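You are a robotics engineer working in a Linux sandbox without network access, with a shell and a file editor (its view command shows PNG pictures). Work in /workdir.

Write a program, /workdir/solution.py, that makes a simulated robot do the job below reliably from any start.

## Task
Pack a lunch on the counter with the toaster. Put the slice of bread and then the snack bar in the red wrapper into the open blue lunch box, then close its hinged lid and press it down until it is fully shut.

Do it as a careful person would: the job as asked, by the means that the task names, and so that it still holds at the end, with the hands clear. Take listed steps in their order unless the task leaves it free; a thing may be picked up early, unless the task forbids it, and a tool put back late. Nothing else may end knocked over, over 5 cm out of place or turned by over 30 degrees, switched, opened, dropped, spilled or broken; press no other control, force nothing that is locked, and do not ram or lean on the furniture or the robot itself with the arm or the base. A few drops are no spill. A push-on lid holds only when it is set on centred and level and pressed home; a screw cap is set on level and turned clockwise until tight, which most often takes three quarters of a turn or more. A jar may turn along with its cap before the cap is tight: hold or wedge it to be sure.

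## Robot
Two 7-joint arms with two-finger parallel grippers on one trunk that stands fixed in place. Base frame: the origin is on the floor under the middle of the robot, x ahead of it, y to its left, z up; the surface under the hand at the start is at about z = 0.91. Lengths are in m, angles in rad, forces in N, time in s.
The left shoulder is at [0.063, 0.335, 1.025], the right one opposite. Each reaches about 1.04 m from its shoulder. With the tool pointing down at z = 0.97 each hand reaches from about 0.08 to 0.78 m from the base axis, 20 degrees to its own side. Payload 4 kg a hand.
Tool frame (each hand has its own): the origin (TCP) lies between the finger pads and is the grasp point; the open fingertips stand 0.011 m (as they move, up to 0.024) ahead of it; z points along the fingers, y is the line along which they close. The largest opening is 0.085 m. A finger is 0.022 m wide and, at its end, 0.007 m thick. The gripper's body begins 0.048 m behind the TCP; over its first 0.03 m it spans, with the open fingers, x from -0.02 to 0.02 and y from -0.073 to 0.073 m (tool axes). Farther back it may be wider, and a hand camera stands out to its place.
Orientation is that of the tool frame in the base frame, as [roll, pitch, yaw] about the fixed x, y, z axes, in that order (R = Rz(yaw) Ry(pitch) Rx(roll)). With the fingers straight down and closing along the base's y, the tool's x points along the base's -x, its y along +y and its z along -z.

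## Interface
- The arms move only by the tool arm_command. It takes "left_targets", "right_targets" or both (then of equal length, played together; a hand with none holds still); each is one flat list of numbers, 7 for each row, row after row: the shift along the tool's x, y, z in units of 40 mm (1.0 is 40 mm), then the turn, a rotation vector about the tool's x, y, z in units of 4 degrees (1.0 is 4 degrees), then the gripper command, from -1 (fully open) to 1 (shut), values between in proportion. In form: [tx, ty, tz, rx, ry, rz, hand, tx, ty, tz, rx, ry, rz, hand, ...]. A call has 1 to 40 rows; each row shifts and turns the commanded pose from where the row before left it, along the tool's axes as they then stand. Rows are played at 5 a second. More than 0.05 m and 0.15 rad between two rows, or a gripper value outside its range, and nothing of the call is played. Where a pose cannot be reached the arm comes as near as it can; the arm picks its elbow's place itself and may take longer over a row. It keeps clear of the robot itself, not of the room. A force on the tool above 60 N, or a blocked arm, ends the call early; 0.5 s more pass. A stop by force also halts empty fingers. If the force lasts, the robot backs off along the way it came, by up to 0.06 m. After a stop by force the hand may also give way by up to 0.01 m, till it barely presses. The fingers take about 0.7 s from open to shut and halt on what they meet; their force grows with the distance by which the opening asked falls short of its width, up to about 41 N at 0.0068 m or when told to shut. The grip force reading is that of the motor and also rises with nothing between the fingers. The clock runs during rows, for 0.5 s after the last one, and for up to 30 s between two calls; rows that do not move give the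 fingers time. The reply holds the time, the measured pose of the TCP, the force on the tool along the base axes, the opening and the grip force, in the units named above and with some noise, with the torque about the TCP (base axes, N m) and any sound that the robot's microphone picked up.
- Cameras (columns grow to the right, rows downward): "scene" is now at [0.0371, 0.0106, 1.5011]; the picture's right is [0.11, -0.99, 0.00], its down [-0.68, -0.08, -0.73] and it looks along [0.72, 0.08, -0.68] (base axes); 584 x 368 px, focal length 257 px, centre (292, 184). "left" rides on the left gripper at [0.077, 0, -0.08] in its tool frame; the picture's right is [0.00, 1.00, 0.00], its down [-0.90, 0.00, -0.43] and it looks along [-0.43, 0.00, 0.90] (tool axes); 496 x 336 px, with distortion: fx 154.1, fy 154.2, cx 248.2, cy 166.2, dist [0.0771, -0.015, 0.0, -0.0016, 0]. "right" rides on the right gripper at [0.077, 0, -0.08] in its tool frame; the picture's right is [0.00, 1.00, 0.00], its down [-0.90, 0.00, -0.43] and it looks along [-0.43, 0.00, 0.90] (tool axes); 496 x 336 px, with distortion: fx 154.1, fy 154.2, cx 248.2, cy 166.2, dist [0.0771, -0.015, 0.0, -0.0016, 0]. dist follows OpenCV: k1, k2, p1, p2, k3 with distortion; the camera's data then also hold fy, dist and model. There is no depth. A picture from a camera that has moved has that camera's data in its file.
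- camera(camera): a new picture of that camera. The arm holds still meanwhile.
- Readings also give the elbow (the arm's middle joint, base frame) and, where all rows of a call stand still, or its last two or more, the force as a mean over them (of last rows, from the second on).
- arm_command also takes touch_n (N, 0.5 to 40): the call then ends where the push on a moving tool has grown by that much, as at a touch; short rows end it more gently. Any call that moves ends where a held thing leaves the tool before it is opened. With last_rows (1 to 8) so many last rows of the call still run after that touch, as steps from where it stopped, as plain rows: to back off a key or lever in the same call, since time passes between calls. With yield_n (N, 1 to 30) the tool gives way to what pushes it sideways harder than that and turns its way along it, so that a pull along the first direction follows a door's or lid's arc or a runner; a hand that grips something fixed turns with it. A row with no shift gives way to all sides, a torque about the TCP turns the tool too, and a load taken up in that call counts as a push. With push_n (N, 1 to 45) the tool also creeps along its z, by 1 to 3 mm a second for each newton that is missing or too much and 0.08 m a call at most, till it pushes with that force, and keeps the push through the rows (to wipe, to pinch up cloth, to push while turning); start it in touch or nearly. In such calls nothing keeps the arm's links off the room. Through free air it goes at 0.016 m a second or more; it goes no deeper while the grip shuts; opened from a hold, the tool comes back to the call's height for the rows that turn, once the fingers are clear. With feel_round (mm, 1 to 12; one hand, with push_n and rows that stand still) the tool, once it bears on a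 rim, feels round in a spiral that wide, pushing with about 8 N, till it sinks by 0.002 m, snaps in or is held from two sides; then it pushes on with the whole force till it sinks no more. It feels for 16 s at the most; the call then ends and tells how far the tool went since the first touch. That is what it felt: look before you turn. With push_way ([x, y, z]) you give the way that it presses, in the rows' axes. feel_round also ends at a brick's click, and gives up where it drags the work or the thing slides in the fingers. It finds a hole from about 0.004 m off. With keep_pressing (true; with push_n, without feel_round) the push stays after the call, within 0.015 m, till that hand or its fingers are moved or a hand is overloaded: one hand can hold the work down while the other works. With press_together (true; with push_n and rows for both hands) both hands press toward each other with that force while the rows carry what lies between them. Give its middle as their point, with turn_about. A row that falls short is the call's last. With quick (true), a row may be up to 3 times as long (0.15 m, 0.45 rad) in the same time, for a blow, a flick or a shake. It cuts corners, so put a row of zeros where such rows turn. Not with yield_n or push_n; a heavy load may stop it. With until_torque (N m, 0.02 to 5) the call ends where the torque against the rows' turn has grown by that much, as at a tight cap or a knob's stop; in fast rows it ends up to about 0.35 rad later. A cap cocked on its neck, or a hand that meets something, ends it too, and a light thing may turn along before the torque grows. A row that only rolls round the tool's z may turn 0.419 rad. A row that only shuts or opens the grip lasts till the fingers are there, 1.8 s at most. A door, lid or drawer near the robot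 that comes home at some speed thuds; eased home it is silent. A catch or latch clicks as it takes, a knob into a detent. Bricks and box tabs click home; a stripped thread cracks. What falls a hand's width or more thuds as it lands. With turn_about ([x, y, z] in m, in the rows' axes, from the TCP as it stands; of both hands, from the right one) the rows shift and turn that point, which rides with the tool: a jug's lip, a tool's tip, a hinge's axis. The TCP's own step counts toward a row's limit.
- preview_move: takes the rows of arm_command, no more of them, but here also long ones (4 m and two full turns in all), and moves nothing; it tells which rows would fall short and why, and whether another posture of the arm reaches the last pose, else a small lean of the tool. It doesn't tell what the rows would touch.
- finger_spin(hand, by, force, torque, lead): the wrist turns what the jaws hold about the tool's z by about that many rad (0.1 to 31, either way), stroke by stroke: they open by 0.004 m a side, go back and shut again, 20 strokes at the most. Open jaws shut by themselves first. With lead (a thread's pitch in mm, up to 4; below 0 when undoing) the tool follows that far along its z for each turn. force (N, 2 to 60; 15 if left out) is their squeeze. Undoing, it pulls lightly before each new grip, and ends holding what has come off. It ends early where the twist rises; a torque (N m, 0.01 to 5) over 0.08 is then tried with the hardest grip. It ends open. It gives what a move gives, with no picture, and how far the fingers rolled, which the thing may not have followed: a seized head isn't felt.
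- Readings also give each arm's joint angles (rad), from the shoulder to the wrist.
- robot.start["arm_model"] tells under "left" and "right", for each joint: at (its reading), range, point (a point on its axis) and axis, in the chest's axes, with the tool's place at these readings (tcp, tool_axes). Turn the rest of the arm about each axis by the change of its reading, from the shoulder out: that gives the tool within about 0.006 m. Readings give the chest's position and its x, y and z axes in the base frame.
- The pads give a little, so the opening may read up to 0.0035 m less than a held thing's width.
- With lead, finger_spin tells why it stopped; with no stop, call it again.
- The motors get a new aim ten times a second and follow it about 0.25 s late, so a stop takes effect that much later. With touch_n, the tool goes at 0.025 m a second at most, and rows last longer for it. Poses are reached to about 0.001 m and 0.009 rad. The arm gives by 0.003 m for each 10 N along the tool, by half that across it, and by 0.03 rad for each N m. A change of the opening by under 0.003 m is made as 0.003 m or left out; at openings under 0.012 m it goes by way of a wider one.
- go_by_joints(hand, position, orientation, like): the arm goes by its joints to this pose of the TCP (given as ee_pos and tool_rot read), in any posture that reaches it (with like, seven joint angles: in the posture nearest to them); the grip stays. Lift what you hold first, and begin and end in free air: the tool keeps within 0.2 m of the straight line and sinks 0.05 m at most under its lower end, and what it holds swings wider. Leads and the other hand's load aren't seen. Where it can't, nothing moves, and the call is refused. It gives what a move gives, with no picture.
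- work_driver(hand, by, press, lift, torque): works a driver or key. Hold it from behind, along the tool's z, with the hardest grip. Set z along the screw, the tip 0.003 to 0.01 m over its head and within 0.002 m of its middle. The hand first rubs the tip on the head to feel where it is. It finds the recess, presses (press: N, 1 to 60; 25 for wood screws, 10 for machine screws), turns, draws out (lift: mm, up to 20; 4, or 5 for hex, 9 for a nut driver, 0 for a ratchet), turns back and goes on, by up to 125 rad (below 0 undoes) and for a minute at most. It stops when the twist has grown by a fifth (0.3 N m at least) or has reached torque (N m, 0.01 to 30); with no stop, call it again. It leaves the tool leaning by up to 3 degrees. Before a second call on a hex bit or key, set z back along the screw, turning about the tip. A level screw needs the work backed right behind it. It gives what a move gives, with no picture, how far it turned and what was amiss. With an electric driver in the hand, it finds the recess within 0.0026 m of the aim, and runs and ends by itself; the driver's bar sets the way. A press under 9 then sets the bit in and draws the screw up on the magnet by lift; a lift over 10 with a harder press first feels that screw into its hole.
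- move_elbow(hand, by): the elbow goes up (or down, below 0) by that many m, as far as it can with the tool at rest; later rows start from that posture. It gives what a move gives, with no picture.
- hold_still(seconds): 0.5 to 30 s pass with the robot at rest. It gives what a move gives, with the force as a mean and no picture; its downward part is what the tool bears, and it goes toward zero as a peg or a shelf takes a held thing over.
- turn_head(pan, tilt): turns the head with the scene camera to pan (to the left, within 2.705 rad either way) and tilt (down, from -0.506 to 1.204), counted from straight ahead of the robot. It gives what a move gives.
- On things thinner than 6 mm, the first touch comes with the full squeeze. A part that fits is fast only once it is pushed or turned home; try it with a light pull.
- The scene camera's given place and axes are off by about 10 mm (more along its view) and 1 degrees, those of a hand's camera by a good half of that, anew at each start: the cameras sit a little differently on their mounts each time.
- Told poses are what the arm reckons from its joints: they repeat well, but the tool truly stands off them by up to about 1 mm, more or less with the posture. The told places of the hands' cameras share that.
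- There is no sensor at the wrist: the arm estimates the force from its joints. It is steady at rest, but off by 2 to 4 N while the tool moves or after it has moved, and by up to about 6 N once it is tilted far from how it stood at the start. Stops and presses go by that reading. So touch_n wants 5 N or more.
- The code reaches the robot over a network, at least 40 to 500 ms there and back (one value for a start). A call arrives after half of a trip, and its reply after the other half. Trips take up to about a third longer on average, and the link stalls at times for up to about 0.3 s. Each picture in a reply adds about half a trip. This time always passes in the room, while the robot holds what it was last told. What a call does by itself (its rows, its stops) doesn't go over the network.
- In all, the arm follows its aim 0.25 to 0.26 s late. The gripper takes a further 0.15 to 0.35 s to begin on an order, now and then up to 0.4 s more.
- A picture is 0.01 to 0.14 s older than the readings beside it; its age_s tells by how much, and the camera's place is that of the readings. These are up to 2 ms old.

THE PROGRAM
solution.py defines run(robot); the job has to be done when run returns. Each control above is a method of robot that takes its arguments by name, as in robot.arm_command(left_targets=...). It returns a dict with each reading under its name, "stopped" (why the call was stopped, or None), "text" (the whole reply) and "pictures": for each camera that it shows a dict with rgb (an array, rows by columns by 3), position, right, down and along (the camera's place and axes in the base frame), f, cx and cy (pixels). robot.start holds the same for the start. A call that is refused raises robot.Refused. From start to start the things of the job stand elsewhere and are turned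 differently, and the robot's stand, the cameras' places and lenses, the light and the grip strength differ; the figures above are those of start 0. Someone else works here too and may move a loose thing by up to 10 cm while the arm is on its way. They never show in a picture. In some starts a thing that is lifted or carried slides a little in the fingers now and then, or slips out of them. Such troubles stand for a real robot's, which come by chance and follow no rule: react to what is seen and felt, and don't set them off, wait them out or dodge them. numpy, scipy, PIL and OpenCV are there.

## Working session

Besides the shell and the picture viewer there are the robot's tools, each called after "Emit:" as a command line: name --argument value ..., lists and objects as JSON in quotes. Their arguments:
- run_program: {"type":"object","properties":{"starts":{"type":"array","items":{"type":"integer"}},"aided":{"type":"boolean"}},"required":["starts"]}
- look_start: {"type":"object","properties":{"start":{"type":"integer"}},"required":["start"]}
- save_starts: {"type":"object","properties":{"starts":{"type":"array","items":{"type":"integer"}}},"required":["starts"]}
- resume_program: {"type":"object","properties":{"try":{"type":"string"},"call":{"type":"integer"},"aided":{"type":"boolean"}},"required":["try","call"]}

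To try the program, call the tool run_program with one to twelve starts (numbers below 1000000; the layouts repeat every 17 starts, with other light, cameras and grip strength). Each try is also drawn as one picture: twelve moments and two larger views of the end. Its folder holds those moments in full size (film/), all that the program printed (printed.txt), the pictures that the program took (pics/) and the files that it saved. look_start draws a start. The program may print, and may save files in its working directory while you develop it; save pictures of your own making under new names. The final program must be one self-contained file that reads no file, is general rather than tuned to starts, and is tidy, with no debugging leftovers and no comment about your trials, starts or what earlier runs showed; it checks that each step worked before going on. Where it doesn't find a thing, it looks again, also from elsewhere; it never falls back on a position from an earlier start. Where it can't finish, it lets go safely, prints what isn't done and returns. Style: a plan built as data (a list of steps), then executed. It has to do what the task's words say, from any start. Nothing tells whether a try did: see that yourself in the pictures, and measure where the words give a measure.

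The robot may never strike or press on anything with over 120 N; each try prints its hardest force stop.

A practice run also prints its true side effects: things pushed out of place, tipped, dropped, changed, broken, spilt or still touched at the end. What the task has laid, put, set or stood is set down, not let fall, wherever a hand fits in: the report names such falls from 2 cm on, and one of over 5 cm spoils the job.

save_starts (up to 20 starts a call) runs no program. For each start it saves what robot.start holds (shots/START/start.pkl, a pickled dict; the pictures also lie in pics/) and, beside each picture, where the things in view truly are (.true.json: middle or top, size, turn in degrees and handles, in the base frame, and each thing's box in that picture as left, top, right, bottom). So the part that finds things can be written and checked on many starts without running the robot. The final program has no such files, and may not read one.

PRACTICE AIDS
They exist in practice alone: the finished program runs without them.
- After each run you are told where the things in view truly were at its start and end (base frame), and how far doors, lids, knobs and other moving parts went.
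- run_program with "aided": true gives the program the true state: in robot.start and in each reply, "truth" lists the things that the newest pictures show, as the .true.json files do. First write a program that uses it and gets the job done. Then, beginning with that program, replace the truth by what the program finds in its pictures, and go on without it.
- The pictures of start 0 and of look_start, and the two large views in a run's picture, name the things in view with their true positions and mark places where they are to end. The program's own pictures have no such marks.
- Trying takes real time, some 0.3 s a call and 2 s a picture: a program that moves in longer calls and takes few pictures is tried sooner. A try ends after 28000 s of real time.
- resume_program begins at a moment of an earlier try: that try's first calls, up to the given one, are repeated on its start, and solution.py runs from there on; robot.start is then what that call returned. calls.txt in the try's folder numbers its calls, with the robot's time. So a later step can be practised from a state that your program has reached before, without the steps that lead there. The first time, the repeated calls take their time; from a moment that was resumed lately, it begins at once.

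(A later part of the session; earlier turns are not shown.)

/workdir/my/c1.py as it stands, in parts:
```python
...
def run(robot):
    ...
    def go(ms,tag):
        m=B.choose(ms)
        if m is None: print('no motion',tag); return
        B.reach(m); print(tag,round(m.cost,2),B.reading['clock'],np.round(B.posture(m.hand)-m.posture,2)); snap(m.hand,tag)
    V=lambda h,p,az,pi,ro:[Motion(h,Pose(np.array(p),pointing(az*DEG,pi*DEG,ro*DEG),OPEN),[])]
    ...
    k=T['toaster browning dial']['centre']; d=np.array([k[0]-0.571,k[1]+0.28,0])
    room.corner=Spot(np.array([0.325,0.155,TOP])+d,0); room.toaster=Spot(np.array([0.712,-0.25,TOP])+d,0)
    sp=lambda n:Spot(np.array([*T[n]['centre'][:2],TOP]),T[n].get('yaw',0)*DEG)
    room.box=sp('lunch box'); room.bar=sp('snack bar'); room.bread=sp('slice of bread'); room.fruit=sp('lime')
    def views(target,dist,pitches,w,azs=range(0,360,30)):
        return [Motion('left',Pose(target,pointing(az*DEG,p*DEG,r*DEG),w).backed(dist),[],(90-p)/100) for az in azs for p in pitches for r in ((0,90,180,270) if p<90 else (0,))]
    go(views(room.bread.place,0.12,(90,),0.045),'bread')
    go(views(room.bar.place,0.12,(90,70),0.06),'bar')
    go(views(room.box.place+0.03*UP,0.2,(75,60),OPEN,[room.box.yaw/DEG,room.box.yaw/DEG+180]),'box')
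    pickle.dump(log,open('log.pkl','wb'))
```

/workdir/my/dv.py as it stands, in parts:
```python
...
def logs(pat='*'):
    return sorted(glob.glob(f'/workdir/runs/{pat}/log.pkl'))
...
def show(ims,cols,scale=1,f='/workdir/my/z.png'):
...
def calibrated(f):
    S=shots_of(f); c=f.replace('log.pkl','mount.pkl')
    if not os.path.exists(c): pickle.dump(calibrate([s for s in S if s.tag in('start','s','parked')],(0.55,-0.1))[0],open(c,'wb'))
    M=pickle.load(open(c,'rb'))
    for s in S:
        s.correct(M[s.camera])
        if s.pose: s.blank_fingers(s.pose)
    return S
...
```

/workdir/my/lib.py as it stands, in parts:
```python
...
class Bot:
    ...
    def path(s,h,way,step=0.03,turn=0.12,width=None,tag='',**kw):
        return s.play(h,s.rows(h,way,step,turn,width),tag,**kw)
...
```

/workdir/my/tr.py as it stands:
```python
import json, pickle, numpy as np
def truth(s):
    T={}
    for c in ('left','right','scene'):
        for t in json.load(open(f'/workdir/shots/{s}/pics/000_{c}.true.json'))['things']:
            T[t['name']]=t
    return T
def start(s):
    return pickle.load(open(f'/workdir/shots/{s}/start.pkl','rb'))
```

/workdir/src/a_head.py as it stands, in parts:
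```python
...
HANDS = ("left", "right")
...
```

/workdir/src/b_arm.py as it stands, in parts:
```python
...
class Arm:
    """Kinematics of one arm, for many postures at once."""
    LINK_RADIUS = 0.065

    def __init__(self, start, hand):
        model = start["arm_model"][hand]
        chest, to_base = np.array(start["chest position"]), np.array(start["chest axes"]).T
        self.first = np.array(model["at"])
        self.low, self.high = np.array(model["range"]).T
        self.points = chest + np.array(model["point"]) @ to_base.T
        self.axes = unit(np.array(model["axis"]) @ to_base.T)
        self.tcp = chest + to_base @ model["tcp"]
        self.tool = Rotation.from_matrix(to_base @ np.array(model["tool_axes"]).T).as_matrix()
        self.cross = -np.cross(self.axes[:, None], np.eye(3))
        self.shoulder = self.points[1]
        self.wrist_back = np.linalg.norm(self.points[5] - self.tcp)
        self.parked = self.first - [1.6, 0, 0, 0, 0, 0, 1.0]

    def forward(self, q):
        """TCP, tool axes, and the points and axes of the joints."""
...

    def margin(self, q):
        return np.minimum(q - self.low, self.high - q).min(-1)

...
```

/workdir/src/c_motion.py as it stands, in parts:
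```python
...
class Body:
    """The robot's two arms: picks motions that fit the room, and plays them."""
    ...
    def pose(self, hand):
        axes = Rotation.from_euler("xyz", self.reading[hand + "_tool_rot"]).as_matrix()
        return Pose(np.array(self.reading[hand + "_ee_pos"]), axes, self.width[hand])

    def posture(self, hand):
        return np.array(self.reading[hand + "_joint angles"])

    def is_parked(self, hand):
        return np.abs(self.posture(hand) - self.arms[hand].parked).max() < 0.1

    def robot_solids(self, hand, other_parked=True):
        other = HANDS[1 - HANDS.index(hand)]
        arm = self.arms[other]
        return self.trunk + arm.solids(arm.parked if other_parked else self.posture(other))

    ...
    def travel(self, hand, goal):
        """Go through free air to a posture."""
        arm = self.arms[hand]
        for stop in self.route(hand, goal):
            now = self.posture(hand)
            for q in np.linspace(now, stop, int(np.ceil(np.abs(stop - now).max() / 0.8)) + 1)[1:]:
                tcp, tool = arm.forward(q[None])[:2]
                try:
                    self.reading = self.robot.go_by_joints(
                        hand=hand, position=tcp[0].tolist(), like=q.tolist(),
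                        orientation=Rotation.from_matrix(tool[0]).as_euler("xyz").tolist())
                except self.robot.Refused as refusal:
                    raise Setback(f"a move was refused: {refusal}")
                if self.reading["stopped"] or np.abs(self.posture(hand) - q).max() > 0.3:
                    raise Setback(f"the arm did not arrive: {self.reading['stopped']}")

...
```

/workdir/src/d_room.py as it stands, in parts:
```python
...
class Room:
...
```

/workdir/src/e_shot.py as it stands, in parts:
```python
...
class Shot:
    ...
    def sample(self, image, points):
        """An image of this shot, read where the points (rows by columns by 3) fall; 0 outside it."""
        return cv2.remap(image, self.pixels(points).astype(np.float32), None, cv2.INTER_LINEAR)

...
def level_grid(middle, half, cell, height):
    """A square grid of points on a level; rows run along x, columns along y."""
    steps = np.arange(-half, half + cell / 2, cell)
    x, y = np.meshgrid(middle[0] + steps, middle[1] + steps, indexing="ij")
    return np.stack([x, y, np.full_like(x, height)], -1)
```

View /workdir/my/z.png

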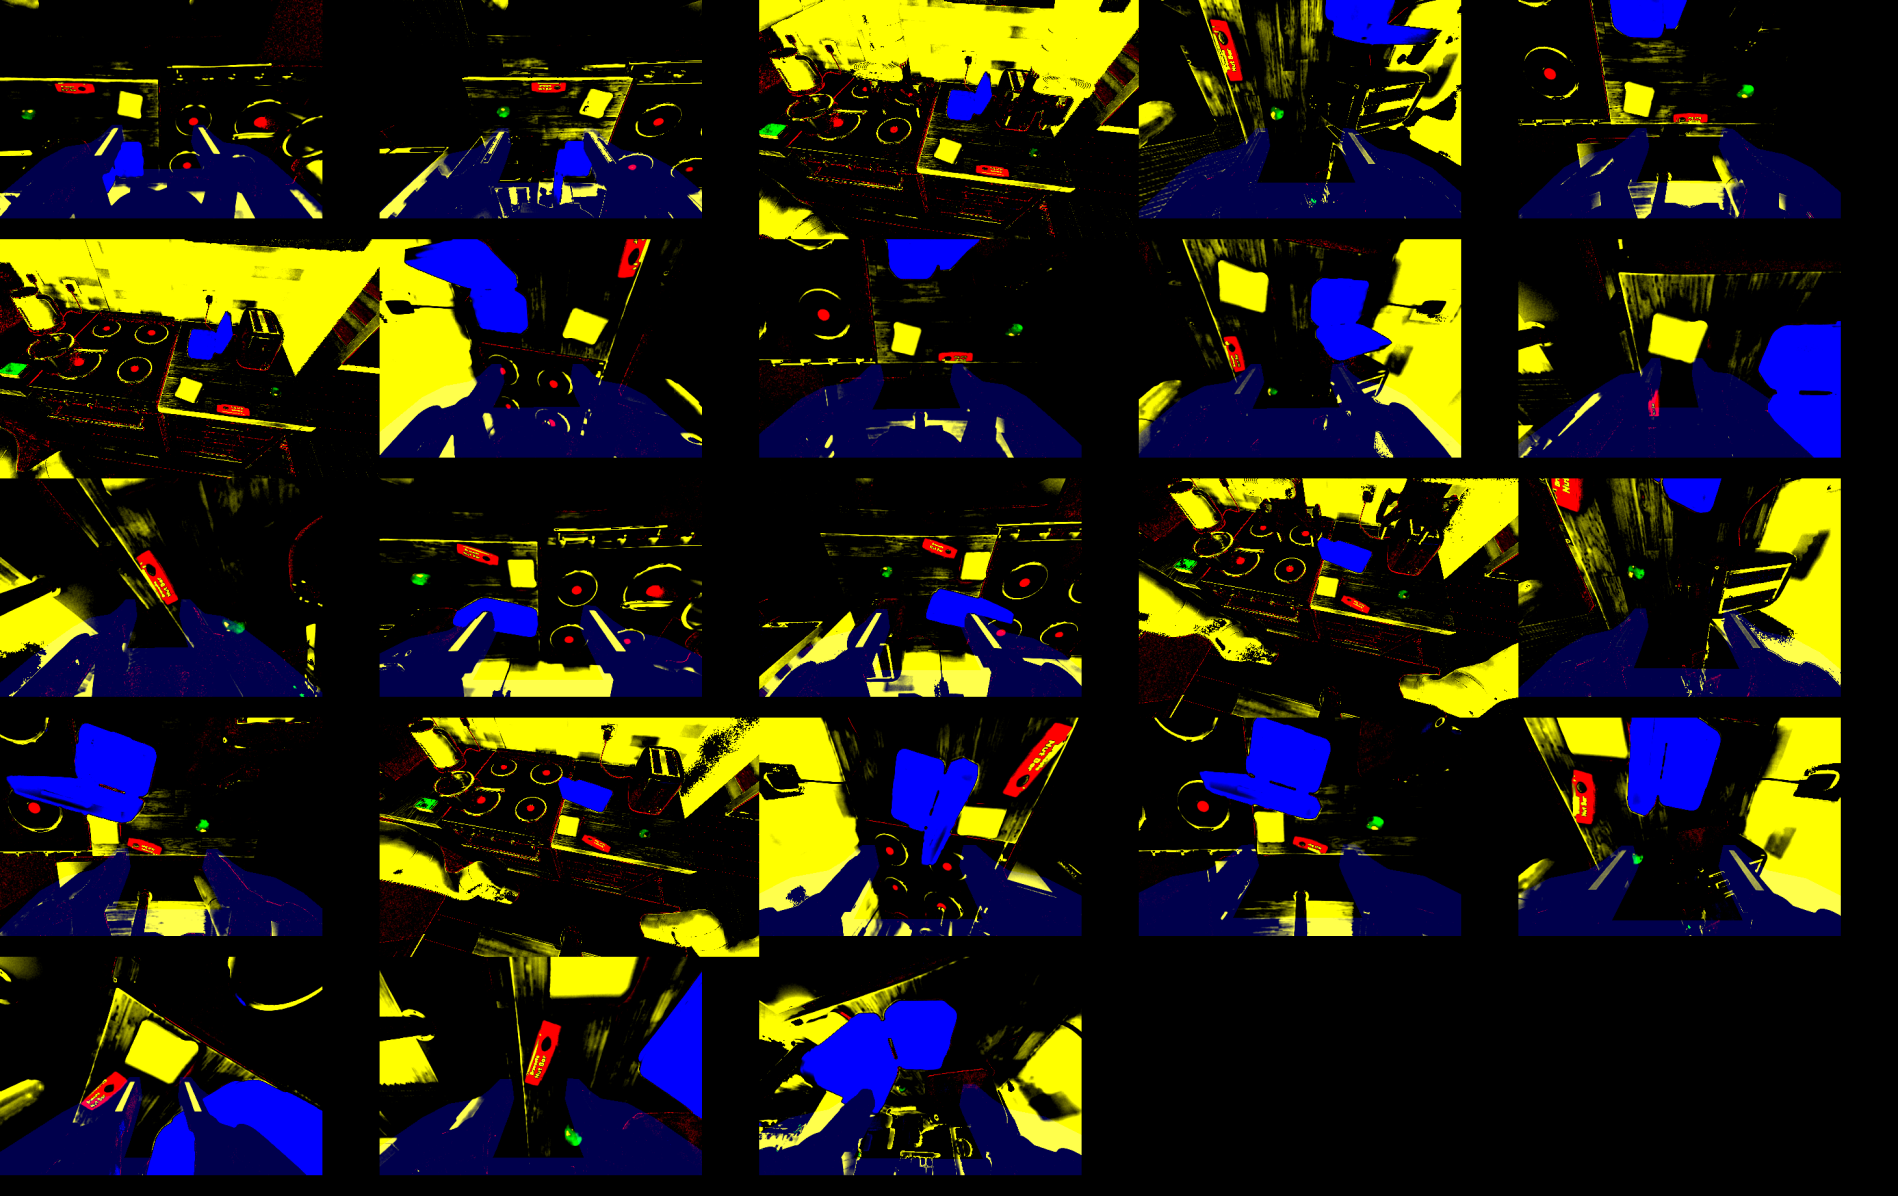

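```bash
cd /workdir; sed -i 's/0.2,(75,60),OPEN/0.16,(75,60,50),OPEN/' my/c1.py; sed -i "s/print(tag,round(m.cost,2),B.reading\['clock'\],np.round(B.posture(m.hand)-m.posture,2)); //" my/c1.py; cat src/a_head.py src/b_arm.py src/c_motion.py src/d_room.py my/c1.py > solution.py
```

```text
(no output)
```

Emit:
run_program --starts '[103,104,106,107,109,110,111,113]' --aided true

```text
start 103: the program crashed; ended at 7 s after 3 calls; force stops 0; side effects: none; picture: runs/016_start103/film.png
truly, at the start (base frame, m): slice of bread middle [0.401, 0.04, 0.917]; lunch box middle [0.668, -0.002, 0.931], turned 155.0 degrees; snack bar middle [0.431, -0.105, 0.921], turned -21.0 degrees; lunch box lid middle [0.62, -0.103, 1.02], turned to 105.0 degrees (shut 0.0, open 105.0); lime middle [0.478, -0.27, 0.933], turned -90.0 degrees; toaster cancel button middle [0.575, -0.22, 0.948], slid to -0.0 (shut 0.0, open 0.002); range oven dial middle [0.332, 0.25, 0.857], turned to 0.0 degrees (shut 0.0, open 260.0); toaster browning dial middle [0.571, -0.28, 0.948], turned to 100.0 degrees (shut 0.0, open 250.0); toaster lever middle [0.681, -0.25, 1.036], slid to -0.0 (shut 0.0, open 0.076); range front right knob middle [0.332, 0.354, 0.857], turned to 180.0 degrees (shut 180.0, open 0.0); toaster middle [0.712, -0.25, 1.005], turned -90.0 degrees
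truly, at the end (base frame, m): slice of bread middle [0.401, 0.04, 0.917]; lunch box middle [0.668, -0.002, 0.931], turned 155.0 degrees; snack bar middle [0.431, -0.105, 0.921], turned -21.0 degrees; lunch box lid middle [0.62, -0.103, 1.02], turned to 105.0 degrees (shut 0.0, open 105.0); lime middle [0.478, -0.27, 0.933], turned -90.0 degrees; saucepan lid middle [0.5, 0.671, 1.035], turned -90.0 degrees; toaster cancel button middle [0.575, -0.22, 0.948], slid to -0.0 (shut 0.0, open 0.002); toaster browning dial middle [0.571, -0.28, 0.948], turned to 100.0 degrees (shut 0.0, open 250.0); range back left knob middle [0.332, 0.561, 0.857], turned to 180.0 degrees (shut 180.0, open 0.0); range front left knob middle [0.332, 0.665, 0.857], turned to 180.0 degrees (shut 180.0, open 0.0); saucepan middle [0.5, 0.587, 0.969], turned -90.0 degrees; toaster lever middle [0.681, -0.25, 1.036], slid to -0.0 (shut 0.0, open 0.076); range back right knob middle [0.332, 0.457, 0.857], turned to 180.0 degrees (shut 180.0, open 0.0); sponge middle [0.41, 0.83, 0.926]; toaster middle [0.712, -0.25, 1.005], turned -90.0 degrees
truly, parts that move: lunch box lid turns from 0 (shut) to 105 (open) degrees: 105 at the start, 105 to 105 on the way, 105 at the end; toaster cancel button slides from 0 (shut) to 2 (open) mm: -0 at the start, -0 to -0 on the way, -0 at the end; range oven dial turns from 0 (shut) to 260 (open) degrees: 0 at the start, 0 to 0 on the way, 0 at the end; toaster browning dial turns from 0 (shut) to 250 (open) degrees: 100 at the start, 100 to 100 on the way, 100 at the end; toaster lever slides from 0 (shut) to 76 (open) mm: -0 at the start, -0 to -0 on the way, -0 at the end; range front right knob turns from 180 (shut) to 0 (open) degrees: 180 at the start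, 180 to 180 on the way, 180 at the end; range back right knob turns from 180 (shut) to 0 (open) degrees: 180 at the start, 180 to 180 on the way, 180 at the end; range back left knob turns from 180 (shut) to 0 (open) degrees: 180 at the start, 180 to 180 on the way, 180 at the end
Traceback (most recent call last):
  File "solution.py", line 559, in run
    go(V('right',(0.45,-0.22,1.18),0,70,-90),'s')
    ~~^^^^^^^^^^^^^^^^^^^^^^^^^^^^^^^^^^^^^^^^^^^
  File "solution.py", line 557, in go
    B.reach(m); snap(m.hand,tag)
    ~~~~~~~^^^
  File "solution.py", line 441, in reach
    self.park(HANDS[1 - HANDS.index(hand)])
    ~~~~~~~~~^^^^^^^^^^^^^^^^^^^^^^^^^^^^^^
  File "solution.py", line 436, in park
    self.travel(hand, self.arms[hand].parked)
    ~~~~~~~~~~~^^^^^^^^^^^^^^^^^^^^^^^^^^^^^^
  File "solution.py", line 432, in travel
    raise Setback(f"the arm did not arrive: {self.reading['stopped']}")
<run_path>.Setback: the arm did not arrive: None

start 104: the program crashed; ended at 5 s after 2 calls; force stops 0; side effects: none; picture: runs/016_start104/film.png
truly, at the start (base frame, m): slice of bread middle [0.419, 0.149, 0.917]; lunch box middle [0.672, 0.028, 0.931], turned 41.0 degrees; snack bar middle [0.376, -0.009, 0.921], turned -72.0 degrees; lunch box lid middle [0.598, 0.112, 1.02], turned to 105.0 degrees (shut 0.0, open 105.0); lime middle [0.45, -0.174, 0.933], turned -90.0 degrees; toaster cancel button middle [0.575, -0.17, 0.948], slid to -0.0 (shut 0.0, open 0.002); toaster browning dial middle [0.571, -0.23, 0.948], turned to 100.0 degrees (shut 0.0, open 250.0); range oven dial middle [0.332, 0.3, 0.857], turned to 0.0 degrees (shut 0.0, open 260.0); toaster lever middle [0.681, -0.2, 1.036], slid to -0.0 (shut 0.0, open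 0.076); range front right knob middle [0.332, 0.404, 0.857], turned to 180.0 degrees (shut 180.0, open 0.0); toaster middle [0.712, -0.2, 1.005], turned -90.0 degrees
truly, at the end (base frame, m): slice of bread middle [0.419, 0.149, 0.917]; lunch box middle [0.672, 0.028, 0.931], turned 41.0 degrees; snack bar middle [0.376, -0.009, 0.921], turned -72.0 degrees; lunch box lid middle [0.598, 0.112, 1.02], turned to 105.0 degrees (shut 0.0, open 105.0); lime middle [0.45, -0.174, 0.933], turned -90.0 degrees; toaster cancel button middle [0.575, -0.17, 0.948], slid to -0.0 (shut 0.0, open 0.002); saucepan lid middle [0.5, 0.721, 1.035], turned -90.0 degrees; range back right knob middle [0.332, 0.507, 0.857], turned to 180.0 degrees (shut 180.0, open 0.0); toaster browning dial middle [0.571, -0.23, 0.948], turned to 100.0 degrees (shut 0.0, open 250.0); range front right knob middle [0.332, 0.404, 0.857], turned to 180.0 degrees (shut 180.0, open 0.0); range back left knob middle [0.332, 0.611, 0.857], turned to 180.0 degrees (shut 180.0, open 0.0); saucepan middle [0.5, 0.637, 0.969], turned -90.0 degrees; toaster lever middle [0.681, -0.2, 1.036], slid to -0.0 (shut 0.0, open 0.076); range oven dial middle [0.332, 0.3, 0.857], turned to 0.0 degrees (shut 0.0, open 260.0); range front left knob middle [0.332, 0.715, 0.857], turned to 180.0 degrees (shut 180.0, open 0.0); toaster middle [0.712, -0.2, 1.005], turned -90.0 degrees
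truly, parts that move: lunch box lid turns from 0 (shut) to 105 (open) degrees: 105 at the start, 105 to 105 on the way, 105 at the end; toaster cancel button slides from 0 (shut) to 2 (open) mm: -0 at the start, -0 to -0 on the way, -0 at the end; toaster browning dial turns from 0 (shut) to 250 (open) degrees: 100 at the start, 100 to 100 on the way, 100 at the end; range oven dial turns from 0 (shut) to 260 (open) degrees: 0 at the start, 0 to 0 on the way, 0 at the end; toaster lever slides from 0 (shut) to 76 (open) mm: -0 at the start, -0 to -0 on the way, -0 at the end; range front right knob turns from 180 (shut) to 0 (open) degrees: 180 at the start, 180 to 180 on the way, 180 at the end; range back right knob turns from 180 (shut) to 0 (open) degrees: 180 at the start, 180 to 180 on the way, 180 at the end; range back left knob turns from 180 (shut) to 0 (open) degrees: 180 at the start, 180 to 180 on the way, 180 at the end
Traceback (most recent call last):
  File "solution.py", line 559, in run
    go(V('right',(0.45,-0.22,1.18),0,70,-90),'s')
    ~~^^^^^^^^^^^^^^^^^^^^^^^^^^^^^^^^^^^^^^^^^^^
  File "solution.py", line 557, in go
    B.reach(m); snap(m.hand,tag)
    ~~~~~~~^^^
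  File "solution.py", line 441, in reach
    self.park(HANDS[1 - HANDS.index(hand)])
    ~~~~~~~~~^^^^^^^^^^^^^^^^^^^^^^^^^^^^^^
  File "solution.py", line 436, in park
    self.travel(hand, self.arms[hand].parked)
    ~~~~~~~~~~~^^^^^^^^^^^^^^^^^^^^^^^^^^^^^^
  File "solution.py", line 432, in travel
    raise Setback(f"the arm did not arrive: {self.reading['stopped']}")
<run_path>.Setback: the arm did not arrive: None

start 106: the program crashed; ended at 30 s after 13 calls; force stops 0; side effects: none; picture: runs/016_start106/film.png
truly, at the start (base frame, m): slice of bread middle [0.433, 0.163, 0.917]; lunch box middle [0.662, 0.027, 0.931], turned -64.0 degrees; snack bar middle [0.372, -0.015, 0.921], turned 123.0 degrees; lunch box lid middle [0.762, 0.076, 1.02], turned to 105.0 degrees (shut 0.0, open 105.0); lime middle [0.45, -0.27, 0.933], turned -90.0 degrees; toaster cancel button middle [0.575, -0.17, 0.948], slid to -0.0 (shut 0.0, open 0.002); toaster browning dial middle [0.571, -0.23, 0.948], turned to 100.0 degrees (shut 0.0, open 250.0); toaster lever middle [0.681, -0.2, 1.036], slid to -0.0 (shut 0.0, open 0.076); range oven dial middle [0.332, 0.3, 0.857], turned to 0.0 degrees (shut 0.0, open 260.0); toaster middle [0.712, -0.2, 1.005], turned -90.0 degrees; range front right knob middle [0.332, 0.404, 0.857], turned to 180.0 degrees (shut 180.0, open 0.0)
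truly, at the end (base frame, m): slice of bread middle [0.433, 0.163, 0.917]; lunch box middle [0.662, 0.027, 0.931], turned -64.0 degrees; snack bar middle [0.372, -0.015, 0.921], turned 123.0 degrees; lunch box lid middle [0.762, 0.076, 1.02], turned to 105.0 degrees (shut 0.0, open 105.0); saucepan lid middle [0.5, 0.721, 1.035], turned -90.0 degrees; range back left knob middle [0.332, 0.611, 0.857], turned to 180.0 degrees (shut 180.0, open 0.0); range front left knob middle [0.332, 0.715, 0.857], turned to 180.0 degrees (shut 180.0, open 0.0); saucepan middle [0.5, 0.637, 0.969], turned -90.0 degrees; range back right knob middle [0.332, 0.507, 0.857], turned to 180.0 degrees (shut 180.0, open 0.0); lime middle [0.45, -0.27, 0.933], turned -90.0 degrees; range front right knob middle [0.332, 0.404, 0.857], turned to 180.0 degrees (shut 180.0, open 0.0); sponge middle [0.41, 0.88, 0.926]
truly, parts that move: lunch box lid turns from 0 (shut) to 105 (open) degrees: 105 at the start, 105 to 105 on the way, 105 at the end; toaster cancel button slides from 0 (shut) to 2 (open) mm: -0 at the start, -0 to -0 on the way, -0 at the end; toaster browning dial turns from 0 (shut) to 250 (open) degrees: 100 at the start, 100 to 100 on the way, 100 at the end; toaster lever slides from 0 (shut) to 76 (open) mm: -0 at the start, -0 to -0 on the way, -0 at the end; range oven dial turns from 0 (shut) to 260 (open) degrees: 0 at the start, 0 to 0 on the way, 0 at the end; range front right knob turns from 180 (shut) to 0 (open) degrees: 180 at the start, 180 to 180 on the way, 180 at the end; range back right knob turns from 180 (shut) to 0 (open) degrees: 180 at the start, 180 to 180 on the way, 180 at the end; range back left knob turns from 180 (shut) to 0 (open) degrees: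 180 at the start, 180 to 180 on the way, 180 at the end
Traceback (most recent call last):
  File "solution.py", line 561, in run
    B.park('right'); snap('scene','parked')
    ~~~~~~^^^^^^^^^
  File "solution.py", line 436, in park
    self.travel(hand, self.arms[hand].parked)
    ~~~~~~~~~~~^^^^^^^^^^^^^^^^^^^^^^^^^^^^^^
  File "solution.py", line 432, in travel
    raise Setback(f"the arm did not arrive: {self.reading['stopped']}")
<run_path>.Setback: the arm did not arrive: None

start 107: the program crashed; ended at 30 s after 13 calls; force stops 0; side effects: none; picture: runs/016_start107/film.png
truly, at the start (base frame, m): slice of bread middle [0.519, 0.112, 0.917]; lunch box middle [0.76, 0.056, 0.931], turned 88.0 degrees; snack bar middle [0.549, -0.02, 0.921], turned -11.0 degrees; lunch box lid middle [0.648, 0.059, 1.02], turned to 105.0 degrees (shut 0.0, open 105.0); lime middle [0.58, -0.22, 0.933], turned -90.0 degrees; range oven dial middle [0.382, 0.3, 0.857], turned to 0.0 degrees (shut 0.0, open 260.0); toaster browning dial middle [0.621, -0.23, 0.948], turned to 100.0 degrees (shut 0.0, open 250.0); toaster lever middle [0.731, -0.2, 1.036], slid to -0.0 (shut 0.0, open 0.076); range front right knob middle [0.382, 0.404, 0.857], turned to 180.0 degrees (shut 180.0, open 0.0)
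truly, at the end (base frame, m): slice of bread middle [0.519, 0.112, 0.917]; lunch box middle [0.76, 0.056, 0.931], turned 88.0 degrees; snack bar middle [0.549, -0.02, 0.921], turned -11.0 degrees; lunch box lid middle [0.648, 0.059, 1.02], turned to 105.0 degrees (shut 0.0, open 105.0); range back left knob middle [0.382, 0.611, 0.857], turned to 180.0 degrees (shut 180.0, open 0.0); saucepan lid middle [0.55, 0.721, 1.035], turned -90.0 degrees; range front left knob middle [0.382, 0.715, 0.857], turned to 180.0 degrees (shut 180.0, open 0.0); range back right knob middle [0.382, 0.507, 0.857], turned to 180.0 degrees (shut 180.0, open 0.0); saucepan middle [0.55, 0.637, 0.969], turned -90.0 degrees; range front right knob middle [0.382, 0.404, 0.857], turned to 180.0 degrees (shut 180.0, open 0.0)
truly, parts that move: lunch box lid turns from 0 (shut) to 105 (open) degrees: 105 at the start, 105 to 105 on the way, 105 at the end; range oven dial turns from 0 (shut) to 260 (open) degrees: 0 at the start, 0 to 0 on the way, 0 at the end; toaster browning dial turns from 0 (shut) to 250 (open) degrees: 100 at the start, 100 to 100 on the way, 100 at the end; toaster lever slides from 0 (shut) to 76 (open) mm: -0 at the start, -0 to -0 on the way, -0 at the end; range front right knob turns from 180 (shut) to 0 (open) degrees: 180 at the start, 180 to 180 on the way, 180 at the end; range back right knob turns from 180 (shut) to 0 (open) degrees: 180 at the start, 180 to 180 on the way, 180 at the end; range back left knob turns from 180 (shut) to 0 (open) degrees: 180 at the start, 180 to 180 on the way, 180 at the end; range front left knob turns from 180 (shut) to 0 (open) degrees: 180 at the start, 180 to 180 on the way, 180 at the end
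Traceback (most recent call last):
  File "solution.py", line 561, in run
    B.park('right'); snap('scene','parked')
    ~~~~~~^^^^^^^^^
  File "solution.py", line 436, in park
    self.travel(hand, self.arms[hand].parked)
    ~~~~~~~~~~~^^^^^^^^^^^^^^^^^^^^^^^^^^^^^^
  File "solution.py", line 432, in travel
    raise Setback(f"the arm did not arrive: {self.reading['stopped']}")
<run_path>.Setback: the arm did not arrive: None

start 109: the program ran to its end; ended at 70 s after 38 calls; force stops 0; side effects: none; picture: runs/016_start109/film.png
truly, at the start (base frame, m): slice of bread middle [0.447, 0.075, 0.917]; lunch box middle [0.674, 0.104, 0.931], turned -166.0 degrees; snack bar middle [0.431, -0.113, 0.921], turned 114.0 degrees; lunch box lid middle [0.702, -0.004, 1.02], turned to 105.0 degrees (shut 0.0, open 105.0); lime middle [0.467, -0.22, 0.933], turned -90.0 degrees; range oven dial middle [0.382, 0.3, 0.857], turned to 0.0 degrees (shut 0.0, open 260.0); toaster browning dial middle [0.621, -0.23, 0.948], turned to 100.0 degrees (shut 0.0, open 250.0); toaster lever middle [0.731, -0.2, 1.036], slid to -0.0 (shut 0.0, open 0.076); range front right knob middle [0.382, 0.404, 0.857], turned to 180.0 degrees (shut 180.0, open 0.0)
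truly, at the end (base frame, m): slice of bread middle [0.447, 0.075, 0.917]; lunch box middle [0.674, 0.104, 0.931], turned -166.0 degrees; snack bar middle [0.431, -0.113, 0.921], turned 114.0 degrees; lunch box lid middle [0.702, -0.004, 1.02], turned to 105.0 degrees (shut 0.0, open 105.0); toaster cancel button middle [0.625, -0.17, 0.948], slid to -0.0 (shut 0.0, open 0.002); toaster lever middle [0.731, -0.2, 1.036], slid to -0.0 (shut 0.0, open 0.076); toaster middle [0.762, -0.2, 1.005], turned -90.0 degrees; toaster browning dial middle [0.621, -0.23, 0.948], turned to 100.0 degrees (shut 0.0, open 250.0); top stove counter drawer middle [0.624, -0.09, 0.778], slid to 0.0 (shut 0.0, open 0.475); lime middle [0.467, -0.22, 0.933], turned -90.0 degrees; range oven dial middle [0.382, 0.3, 0.857], turned to 0.0 degrees (shut 0.0, open 260.0); toaster cord middle [0.926, -0.032, 0.937]; toaster plug middle [0.985, 0.05, 1.08], turned -90.0 degrees; range front right knob middle [0.382, 0.404, 0.857], turned to 180.0 degrees (shut 180.0, open 0.0)
truly, parts that move: lunch box lid turns from 0 (shut) to 105 (open) degrees: 105 at the start, 105 to 105 on the way, 105 at the end; range oven dial turns from 0 (shut) to 260 (open) degrees: 0 at the start, 0 to 0 on the way, 0 at the end; toaster browning dial turns from 0 (shut) to 250 (open) degrees: 100 at the start, 100 to 100 on the way, 100 at the end; toaster lever slides from 0 (shut) to 76 (open) mm: -0 at the start, -0 to -0 on the way, -0 at the end; range front right knob turns from 180 (shut) to 0 (open) degrees: 180 at the start, 180 to 180 on the way, 180 at the end; range back right knob turns from 180 (shut) to 0 (open) degrees: 180 at the start, 180 to 180 on the way, 180 at the end; range back left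 knob turns from 180 (shut) to 0 (open) degrees: 180 at the start, 180 to 180 on the way, 180 at the end; range front left knob turns from 180 (shut) to 0 (open) degrees: 180 at the start, 180 to 180 on the way, 180 at the end

start 110: the program ran to its end; ended at 88 s after 41 calls; force stops 0; side effects: none; picture: runs/016_start110/film.png
truly, at the start (base frame, m): slice of bread middle [0.35, 0.164, 0.917]; lunch box middle [0.631, 0.107, 0.931], turned 44.0 degrees; snack bar middle [0.391, -0.266, 0.921], turned -174.0 degrees; lunch box lid middle [0.554, 0.188, 1.02], turned to 105.0 degrees (shut 0.0, open 105.0); lime middle [0.4, -0.167, 0.933], turned -90.0 degrees; toaster lever middle [0.631, -0.2, 1.036], slid to -0.0 (shut 0.0, open 0.076); toaster browning dial middle [0.522, -0.23, 0.948], turned to 100.0 degrees (shut 0.0, open 250.0); toaster middle [0.662, -0.2, 1.005], turned -90.0 degrees; range oven dial middle [0.282, 0.3, 0.857], turned to 0.0 degrees (shut 0.0, open 260.0)
truly, at the end (base frame, m): slice of bread middle [0.35, 0.164, 0.917]; lunch box middle [0.631, 0.107, 0.931], turned 44.0 degrees; snack bar middle [0.391, -0.266, 0.921], turned -174.0 degrees; lunch box lid middle [0.554, 0.188, 1.02], turned to 105.0 degrees (shut 0.0, open 105.0); toaster lever middle [0.631, -0.2, 1.036], slid to -0.0 (shut 0.0, open 0.076); toaster middle [0.662, -0.2, 1.005], turned -90.0 degrees; lime middle [0.4, -0.167, 0.933], turned -90.0 degrees; toaster browning dial middle [0.522, -0.23, 0.948], turned to 100.0 degrees (shut 0.0, open 250.0); toaster cord middle [0.826, -0.032, 0.937]; top stove counter drawer middle [0.524, -0.09, 0.778], slid to 0.0 (shut 0.0, open 0.475); range oven dial middle [0.282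, 0.3, 0.857], turned to 0.0 degrees (shut 0.0, open 260.0); second stove counter drawer middle [0.524, -0.09, 0.635], slid to 0.0 (shut 0.0, open 0.475)
truly, parts that move: lunch box lid turns from 0 (shut) to 105 (open) degrees: 105 at the start, 105 to 105 on the way, 105 at the end; toaster lever slides from 0 (shut) to 76 (open) mm: -0 at the start, -0 to -0 on the way, -0 at the end; toaster browning dial turns from 0 (shut) to 250 (open) degrees: 100 at the start, 100 to 100 on the way, 100 at the end; range oven dial turns from 0 (shut) to 260 (open) degrees: 0 at the start, 0 to 0 on the way, 0 at the end; range front right knob turns from 180 (shut) to 0 (open) degrees: 180 at the start, 180 to 180 on the way, 180 at the end; range back right knob turns from 180 (shut) to 0 (open) degrees: 180 at the start, 180 to 180 on the way, 180 at the end; range back left knob turns from 180 (shut) to 0 (open) degrees: 180 at the start, 180 to 180 on the way, 180 at the end; range front left knob turns from 180 (shut) to 0 (open) degrees: 180 at the start, 180 to 180 on the way, 180 at the end

start 111: the program ran to its end; ended at 84 s after 41 calls; force stops 0; side effects: none; picture: runs/016_start111/film.png
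truly, at the start (base frame, m): slice of bread middle [0.433, 0.098, 0.917]; lunch box middle [0.651, 0.167, 0.931], turned -156.0 degrees; snack bar middle [0.504, -0.049, 0.921], turned 34.0 degrees; lunch box lid middle [0.697, 0.065, 1.02], turned to 105.0 degrees (shut 0.0, open 105.0); lime middle [0.561, -0.17, 0.933], turned -90.0 degrees; toaster browning dial middle [0.621, -0.18, 0.948], turned to 100.0 degrees (shut 0.0, open 250.0); range oven dial middle [0.382, 0.35, 0.857], turned to 0.0 degrees (shut 0.0, open 260.0); toaster lever middle [0.731, -0.15, 1.036], slid to -0.0 (shut 0.0, open 0.076); range front right knob middle [0.382, 0.454, 0.857], turned to 180.0 degrees (shut 180.0, open 0.0)
truly, at the end (base frame, m): slice of bread middle [0.433, 0.098, 0.917]; lunch box middle [0.651, 0.167, 0.931], turned -156.0 degrees; snack bar middle [0.504, -0.049, 0.921], turned 34.0 degrees; lunch box lid middle [0.697, 0.065, 1.02], turned to 105.0 degrees (shut 0.0, open 105.0); toaster cancel button middle [0.625, -0.12, 0.948], slid to -0.0 (shut 0.0, open 0.002); toaster lever middle [0.731, -0.15, 1.036], slid to -0.0 (shut 0.0, open 0.076); lime middle [0.561, -0.17, 0.933], turned -90.0 degrees; toaster browning dial middle [0.621, -0.18, 0.948], turned to 100.0 degrees (shut 0.0, open 250.0); toaster middle [0.762, -0.15, 1.005], turned -90.0 degrees; top stove counter drawer middle [0.624, -0.04, 0.778], slid to 0.0 (shut 0.0, open 0.475); range oven dial middle [0.382, 0.35, 0.857], turned to 0.0 degrees (shut 0.0, open 260.0); toaster cord middle [0.926, 0.018, 0.937]; toaster plug middle [0.985, 0.1, 1.08], turned -90.0 degrees; range front right knob middle [0.382, 0.454, 0.857], turned to 180.0 degrees (shut 180.0, open 0.0)
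truly, parts that move: lunch box lid turns from 0 (shut) to 105 (open) degrees: 105 at the start, 105 to 105 on the way, 105 at the end; toaster browning dial turns from 0 (shut) to 250 (open) degrees: 100 at the start, 100 to 100 on the way, 100 at the end; range oven dial turns from 0 (shut) to 260 (open) degrees: 0 at the start, 0 to 0 on the way, 0 at the end; toaster lever slides from 0 (shut) to 76 (open) mm: -0 at the start, -0 to -0 on the way, -0 at the end; range front right knob turns from 180 (shut) to 0 (open) degrees: 180 at the start, 180 to 180 on the way, 180 at the end; range back right knob turns from 180 (shut) to 0 (open) degrees: 180 at the start, 180 to 180 on the way, 180 at the end; range back left knob turns from 180 (shut) to 0 (open) degrees: 180 at the start, 180 to 180 on the way, 180 at the end; range front left knob turns from 180 (shut) to 0 (open) degrees: 180 at the start, 180 to 180 on the way, 180 at the end

start 113: the program ran to its end; ended at 74 s after 39 calls; force stops 0; side effects: none; picture: runs/016_start113/film.png
truly, at the start (base frame, m): slice of bread middle [0.481, 0.15, 0.917]; lunch box middle [0.687, 0.073, 0.931], turned -177.0 degrees; snack bar middle [0.441, -0.313, 0.921], turned 165.0 degrees; lunch box lid middle [0.693, -0.039, 1.02], turned to 105.0 degrees (shut 0.0, open 105.0); lime middle [0.448, -0.22, 0.933], turned -90.0 degrees; range oven dial middle [0.382, 0.3, 0.857], turned to 0.0 degrees (shut 0.0, open 260.0); toaster browning dial middle [0.621, -0.23, 0.948], turned to 100.0 degrees (shut 0.0, open 250.0); range front right knob middle [0.382, 0.404, 0.857], turned to 180.0 degrees (shut 180.0, open 0.0); toaster lever middle [0.731, -0.2, 1.036], slid to -0.0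 (shut 0.0, open 0.076)
truly, at the end (base frame, m): slice of bread middle [0.481, 0.15, 0.917]; lunch box middle [0.687, 0.073, 0.931], turned -177.0 degrees; snack bar middle [0.441, -0.313, 0.921], turned 165.0 degrees; lunch box lid middle [0.693, -0.039, 1.02], turned to 105.0 degrees (shut 0.0, open 105.0); toaster lever middle [0.731, -0.2, 1.036], slid to -0.0 (shut 0.0, open 0.076); toaster middle [0.762, -0.2, 1.005], turned -90.0 degrees; toaster browning dial middle [0.621, -0.23, 0.948], turned to 100.0 degrees (shut 0.0, open 250.0); top stove counter drawer middle [0.624, -0.09, 0.778], slid to 0.0 (shut 0.0, open 0.475); lime middle [0.448, -0.22, 0.933], turned -90.0 degrees; toaster cord middle [0.926, -0.032, 0.937]; toaster plug middle [0.985, 0.05, 1.08], turned -90.0 degrees; range oven dial middle [0.382, 0.3, 0.857], turned to 0.0 degrees (shut 0.0, open 260.0)
truly, parts that move: lunch box lid turns from 0 (shut) to 105 (open) degrees: 105 at the start, 105 to 105 on the way, 105 at the end; range oven dial turns from 0 (shut) to 260 (open) degrees: 0 at the start, 0 to 0 on the way, 0 at the end; toaster browning dial turns from 0 (shut) to 250 (open) degrees: 100 at the start, 100 to 100 on the way, 100 at the end; range front right knob turns from 180 (shut) to 0 (open) degrees: 180 at the start, 180 to 180 on the way, 180 at the end; toaster lever slides from 0 (shut) to 76 (open) mm: -0 at the start, -0 to -0 on the way, -0 at the end; range back right knob turns from 180 (shut) to 0 (open) degrees: 180 at the start, 180 to 180 on the way, 180 at the end; range back left knob turns from 180 (shut) to 0 (open) degrees: 180 at the start, 180 to 180 on the way, 180 at the end; range front left knob turns from 180 (shut) to 0 (open) degrees: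 180 at the start, 180 to 180 on the way, 180 at the end
```

```bash
cd /workdir; ls runs/016_start104 runs/016_start104/*/ | head -40; cat runs/016_start104/calls.txt | cut -c1-600; cat runs/016_start106/calls.txt | cut -c1-400 | tail -5; python3 - <<'E'
import sys; sys.path.insert(0,'my')
from tr import *
for s in range(17):
    st=start(s); print(s,st['left_joint angles'],st['right_joint angles'])
E
```

```text
runs/016_start104:
calls.txt
film
film.png
pics
printed.txt
solution.py

runs/016_start104/film/:
00_0s.png
01_0s.png
02_0s.png
03_0s.png
04_0s.png
05_0s.png
06_5s.png
07_5s.png
08_5s.png
09_5s.png
10_5s.png
11_5s.png

runs/016_start104/pics/:
000_left.json
000_left.png
000_right.json
000_right.png
000_scene.json
000_scene.png
1 2.1 s go_by_joints
2 4.9 s go_by_joints
9 21.6 s go_by_joints
10 21.9 s camera
11 25.1 s go_by_joints
12 27.4 s go_by_joints
13 30.2 s go_by_joints
0 [0.485, 0.091, -0.098, 1.244, 0.009, 1.805, 2.56] [0.562, 0.084, -0.007, 1.253, 0.0, 1.805, 2.573]
1 [0.442, 0.072, -0.126, 1.267, 0.01, 1.803, 2.578] [0.527, 0.042, -0.003, 1.3, 0.0, 1.803, 2.609]
2 [0.696, -0.023, 0.208, 1.365, 0.005, 1.799, 2.655] [0.616, 0.168, -0.024, 1.155, 0.003, 1.819, 2.503]
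3 [0.454, 0.077, -0.117, 1.26, 0.009, 1.803, 2.573] [0.539, 0.059, -0.005, 1.281, 0.0, 1.803, 2.595]
4 [0.482, 0.031, -0.045, 1.309, 0.005, 1.798, 2.618] [0.639, 0.209, -0.017, 1.007, 0.003, 1.925, 2.487]
5 [0.508, 0.024, -0.005, 1.318, 0.0, 1.799, 2.625] [0.531, 0.127, -0.082, 1.206, 0.01, 1.812, 2.529]
6 [0.517, 0.052, -0.01, 1.21, 0.0, 1.883, 2.615] [0.611, 0.157, -0.021, 1.166, 0.003, 1.817, 2.51]
7 [1.784, -0.243, 1.009, 1.435, 0.211, 1.831, 2.409] [0.648, 0.218, -0.017, 1.012, 0.003, 1.911, 2.477]
8 [0.487, 0.059, -0.061, 1.283, 0.003, 1.801, 2.594] [0.634, 0.192, -0.028, 1.127, 0.007, 1.826, 2.482]
9 [0.651, -0.073, 0.19, 1.41, 0.014, 1.803, 2.684] [0.571, 0.192, -0.11, 1.126, 0.021, 1.824, 2.466]
10 [0.517, 0.08, -0.052, 1.257, 0.003, 1.805, 2.573] [0.579, 0.106, -0.007, 1.229, 0.0, 1.806, 2.555]
11 [0.464, 0.129, -0.164, 1.206, 0.021, 1.808, 2.519] [0.552, 0.161, -0.098, 1.164, 0.017, 1.817, 2.498]
12 [0.344, 0.068, -0.227, 1.276, 0.014, 1.803, 2.578] [0.616, 0.225, -0.063, 0.976, 0.016, 1.943, 2.47]
13 [0.562, 0.079, 0.0, 1.26, 0.002, 1.803, 2.583] [0.508, 0.007, 0.007, 1.335, 0.0, 1.799, 2.639]
14 [1.306, -0.164, 0.712, 1.384, 0.113, 1.88, 2.576] [0.555, 0.162, -0.099, 1.161, 0.016, 1.817, 2.494]
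15 [0.531, 0.056, -0.016, 1.285, 0.002, 1.803, 2.599] [0.654, 0.206, -0.016, 1.107, 0.003, 1.829, 2.473]
16 [0.408, 0.059, -0.148, 1.281, 0.009, 1.801, 2.588] [0.562, 0.178, -0.105, 1.143, 0.019, 1.82, 2.482]
```

```bash
cd /workdir; cat > my/c2.py <<'E'
def run(robot):
    np.set_printoptions(precision=3,suppress=True,linewidth=150)
    room=Room(); B=Body(robot,room)
    for hand in HANDS:
        arm=B.arms[hand]; now=B.posture(hand)
        for q in np.linspace(now,arm.parked,4)[1:]:
            tcp,tool=arm.forward(q[None])[:2]
            r=robot.go_by_joints(hand=hand,position=tcp[0].tolist(),like=q.tolist(),orientation=Rotation.from_matrix(tool[0]).as_euler("xyz").tolist())
            B.reading=r
            print(hand,r['clock'],'asked',q,'got',B.posture(hand),'pos err',(B.pose(hand).place-tcp[0])*1000,'elbow',r[hand+'_elbow'],arm.forward(q[None])[2][0,3])
    print([l for l in r['text'].split('\n') if ':' not in l[:25]])
E
cat src/a_head.py src/b_arm.py src/c_motion.py src/d_room.py my/c2.py > solution.py
```

```text
(no output)
```

Emit:
run_program --starts '[104]' --aided true

```text
start 104: the program ran to its end; ended at 15 s after 6 calls; force stops 0; side effects: none; picture: runs/017_start104/film.png
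truly, at the start (base frame, m): slice of bread middle [0.419, 0.149, 0.917]; lunch box middle [0.672, 0.028, 0.931], turned 41.0 degrees; snack bar middle [0.376, -0.009, 0.921], turned -72.0 degrees; lunch box lid middle [0.598, 0.112, 1.02], turned to 105.0 degrees (shut 0.0, open 105.0); lime middle [0.45, -0.174, 0.933], turned -90.0 degrees; toaster cancel button middle [0.575, -0.17, 0.948], slid to -0.0 (shut 0.0, open 0.002); toaster browning dial middle [0.571, -0.23, 0.948], turned to 100.0 degrees (shut 0.0, open 250.0); range oven dial middle [0.332, 0.3, 0.857], turned to 0.0 degrees (shut 0.0, open 260.0); toaster lever middle [0.681, -0.2, 1.036], slid to -0.0 (shut 0.0, open 0.076); range front right knob middle [0.332, 0.404, 0.857], turned to 180.0 degrees (shut 180.0, open 0.0); toaster middle [0.712, -0.2, 1.005], turned -90.0 degrees
truly, at the end (base frame, m): slice of bread middle [0.419, 0.149, 0.917]; lunch box middle [0.672, 0.028, 0.931], turned 41.0 degrees; snack bar middle [0.376, -0.009, 0.921], turned -72.0 degrees; lunch box lid middle [0.598, 0.112, 1.02], turned to 105.0 degrees (shut 0.0, open 105.0); range back left knob middle [0.332, 0.611, 0.857], turned to 180.0 degrees (shut 180.0, open 0.0); saucepan lid middle [0.5, 0.721, 1.035], turned -90.0 degrees; range back right knob middle [0.332, 0.507, 0.857], turned to 180.0 degrees (shut 180.0, open 0.0); range front left knob middle [0.332, 0.715, 0.857], turned to 180.0 degrees (shut 180.0, open 0.0); saucepan middle [0.5, 0.637, 0.969], turned -90.0 degrees; range front right knob middle [0.332, 0.404, 0.857], turned to 180.0 degrees (shut 180.0, open 0.0); sponge middle [0.41, 0.88, 0.926]
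truly, parts that move: lunch box lid turns from 0 (shut) to 105 (open) degrees: 105 at the start, 105 to 105 on the way, 105 at the end; toaster cancel button slides from 0 (shut) to 2 (open) mm: -0 at the start, -0 to -0 on the way, -0 at the end; toaster browning dial turns from 0 (shut) to 250 (open) degrees: 100 at the start, 100 to 100 on the way, 100 at the end; range oven dial turns from 0 (shut) to 260 (open) degrees: 0 at the start, 0 to 0 on the way, 0 at the end; toaster lever slides from 0 (shut) to 76 (open) mm: -0 at the start, -0 to -0 on the way, -0 at the end; range front right knob turns from 180 (shut) to 0 (open) degrees: 180 at the start, 180 to 180 on the way, 180 at the end; range back right knob turns from 180 (shut) to 0 (open) degrees: 180 at the start, 180 to 180 on the way, 180 at the end; range back left knob turns from 180 (shut) to 0 (open) degrees: 180 at the start, 180 to 180 on the way, 180 at the end
left 2.1 asked [-0.055 -0.003 -0.016  1.347  0.     1.799  2.316] got [ 0.202 -0.014  0.239  1.356  0.002  1.796  2.316] pos err [-0.137  0.05   0.297] elbow [0.0569, 0.3359, 1.446] [0.058 0.335 1.446]
left 4.9 asked [-0.589 -0.003 -0.015  1.347  0.     1.799  1.983] got [-0.07  -0.021  0.492  1.361  0.01   1.798  1.969] pos err [ 0.26  -0.125  0.299] elbow [0.0541, 0.3362, 1.4458] [0.056 0.333 1.446]
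left 8.2 asked [-1.122 -0.004 -0.015  1.347  0.     1.799  1.65 ] got [-0.82  -0.012  0.284  1.356  0.003  1.799  1.651] pos err [-0.212  0.176 -0.5  ] elbow [0.054, 0.331, 1.446] [0.055 0.331 1.446]
right 10.3 asked [ 0.012  0.154 -0.096  1.175  0.016  1.815  2.172] got [ 0.014  0.155 -0.087  1.175  0.01   1.817  2.178] pos err [ 0.135 -0.366  0.05 ] elbow [0.1241, -0.335, 1.4411] [ 0.124 -0.335  1.441]
right 12.4 asked [-0.521  0.154 -0.096  1.175  0.015  1.815  1.838] got [-0.48   0.148 -0.038  1.182  0.005  1.81   1.847] pos err [-0.416 -0.408 -0.175] elbow [0.112, -0.363, 1.4409] [ 0.113 -0.367  1.441]
right 14.5 asked [-1.055  0.154 -0.095  1.175  0.015  1.815  1.505] got [-1.018  0.152 -0.042  1.176  0.002  1.815  1.52 ] pos err [-0.657 -0.437 -0.2  ] elbow [0.0892, -0.387, 1.441] [ 0.087 -0.388  1.441]
[]
```

```bash
cd /workdir/src; python3 - <<'E'
s=open('b_arm.py').read()
s=s.replace("        self.parked = self.first - [1.6, 0, 0, 0, 0, 0, 1.0]\n","")
s=s.replace("    LINK_RADIUS = 0.065\n","    LINK_RADIUS = 0.065\n    PARKED = np.array([-1.25, 0.25, 0, 1.2, 0, 1.69, 1.5])      # swung out to the side\n")
s=s.replace('''    def margin(self, q):''','''    def apart(self, a, b):
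        """How far the elbow or the hand of one posture is from that of another."""
        tcp, tool, points, _ = self.forward(np.array([a, b]))
        marks = np.stack([points[:, 3], points[:, 5], tcp, tcp + 0.1 * tool[..., 0]], 1)
        return np.linalg.norm(marks[0] - marks[1], axis=1).max()

    def margin(self, q):''')
open('b_arm.py','w').write(s)
s=open('c_motion.py').read()
s=s.replace("return np.abs(self.posture(hand) - self.arms[hand].parked).max() < 0.1","return self.arms[hand].apart(self.posture(hand), Arm.PARKED) < 0.04")
s=s.replace("arm.parked if","Arm.PARKED if").replace("self.arms[hand].parked","Arm.PARKED")
s=s.replace("np.abs(self.posture(hand) - q).max() > 0.3","arm.apart(self.posture(hand), q) > 0.05")
open('c_motion.py','w').write(s)
E
cd ../my; cat > t5.py <<'E'
from dv import *
ims=[]
for f in logs():
    S=calibrated(f)
    s=[s for s in S if s.tag=='bread'][0]; T=s.truth['slice of bread']
    G=level_grid(T['centre'],0.08,0.0005,0.923)[::-1,::-1]
    im=s.sample(s.rgb,G)
    for c in T['corners']+[T['centre']]:
        cv2.circle(im,(int(160-(c[1]-T['centre'][1])*2000),int(160-(c[0]-T['centre'][0])*2000)),3,(0,160,0),-1)
    ims.append(im)
ims+= [i[...,2] for i in ims]
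show(ims,6)
E
python3 t5.py
```

```text
(no output)
```

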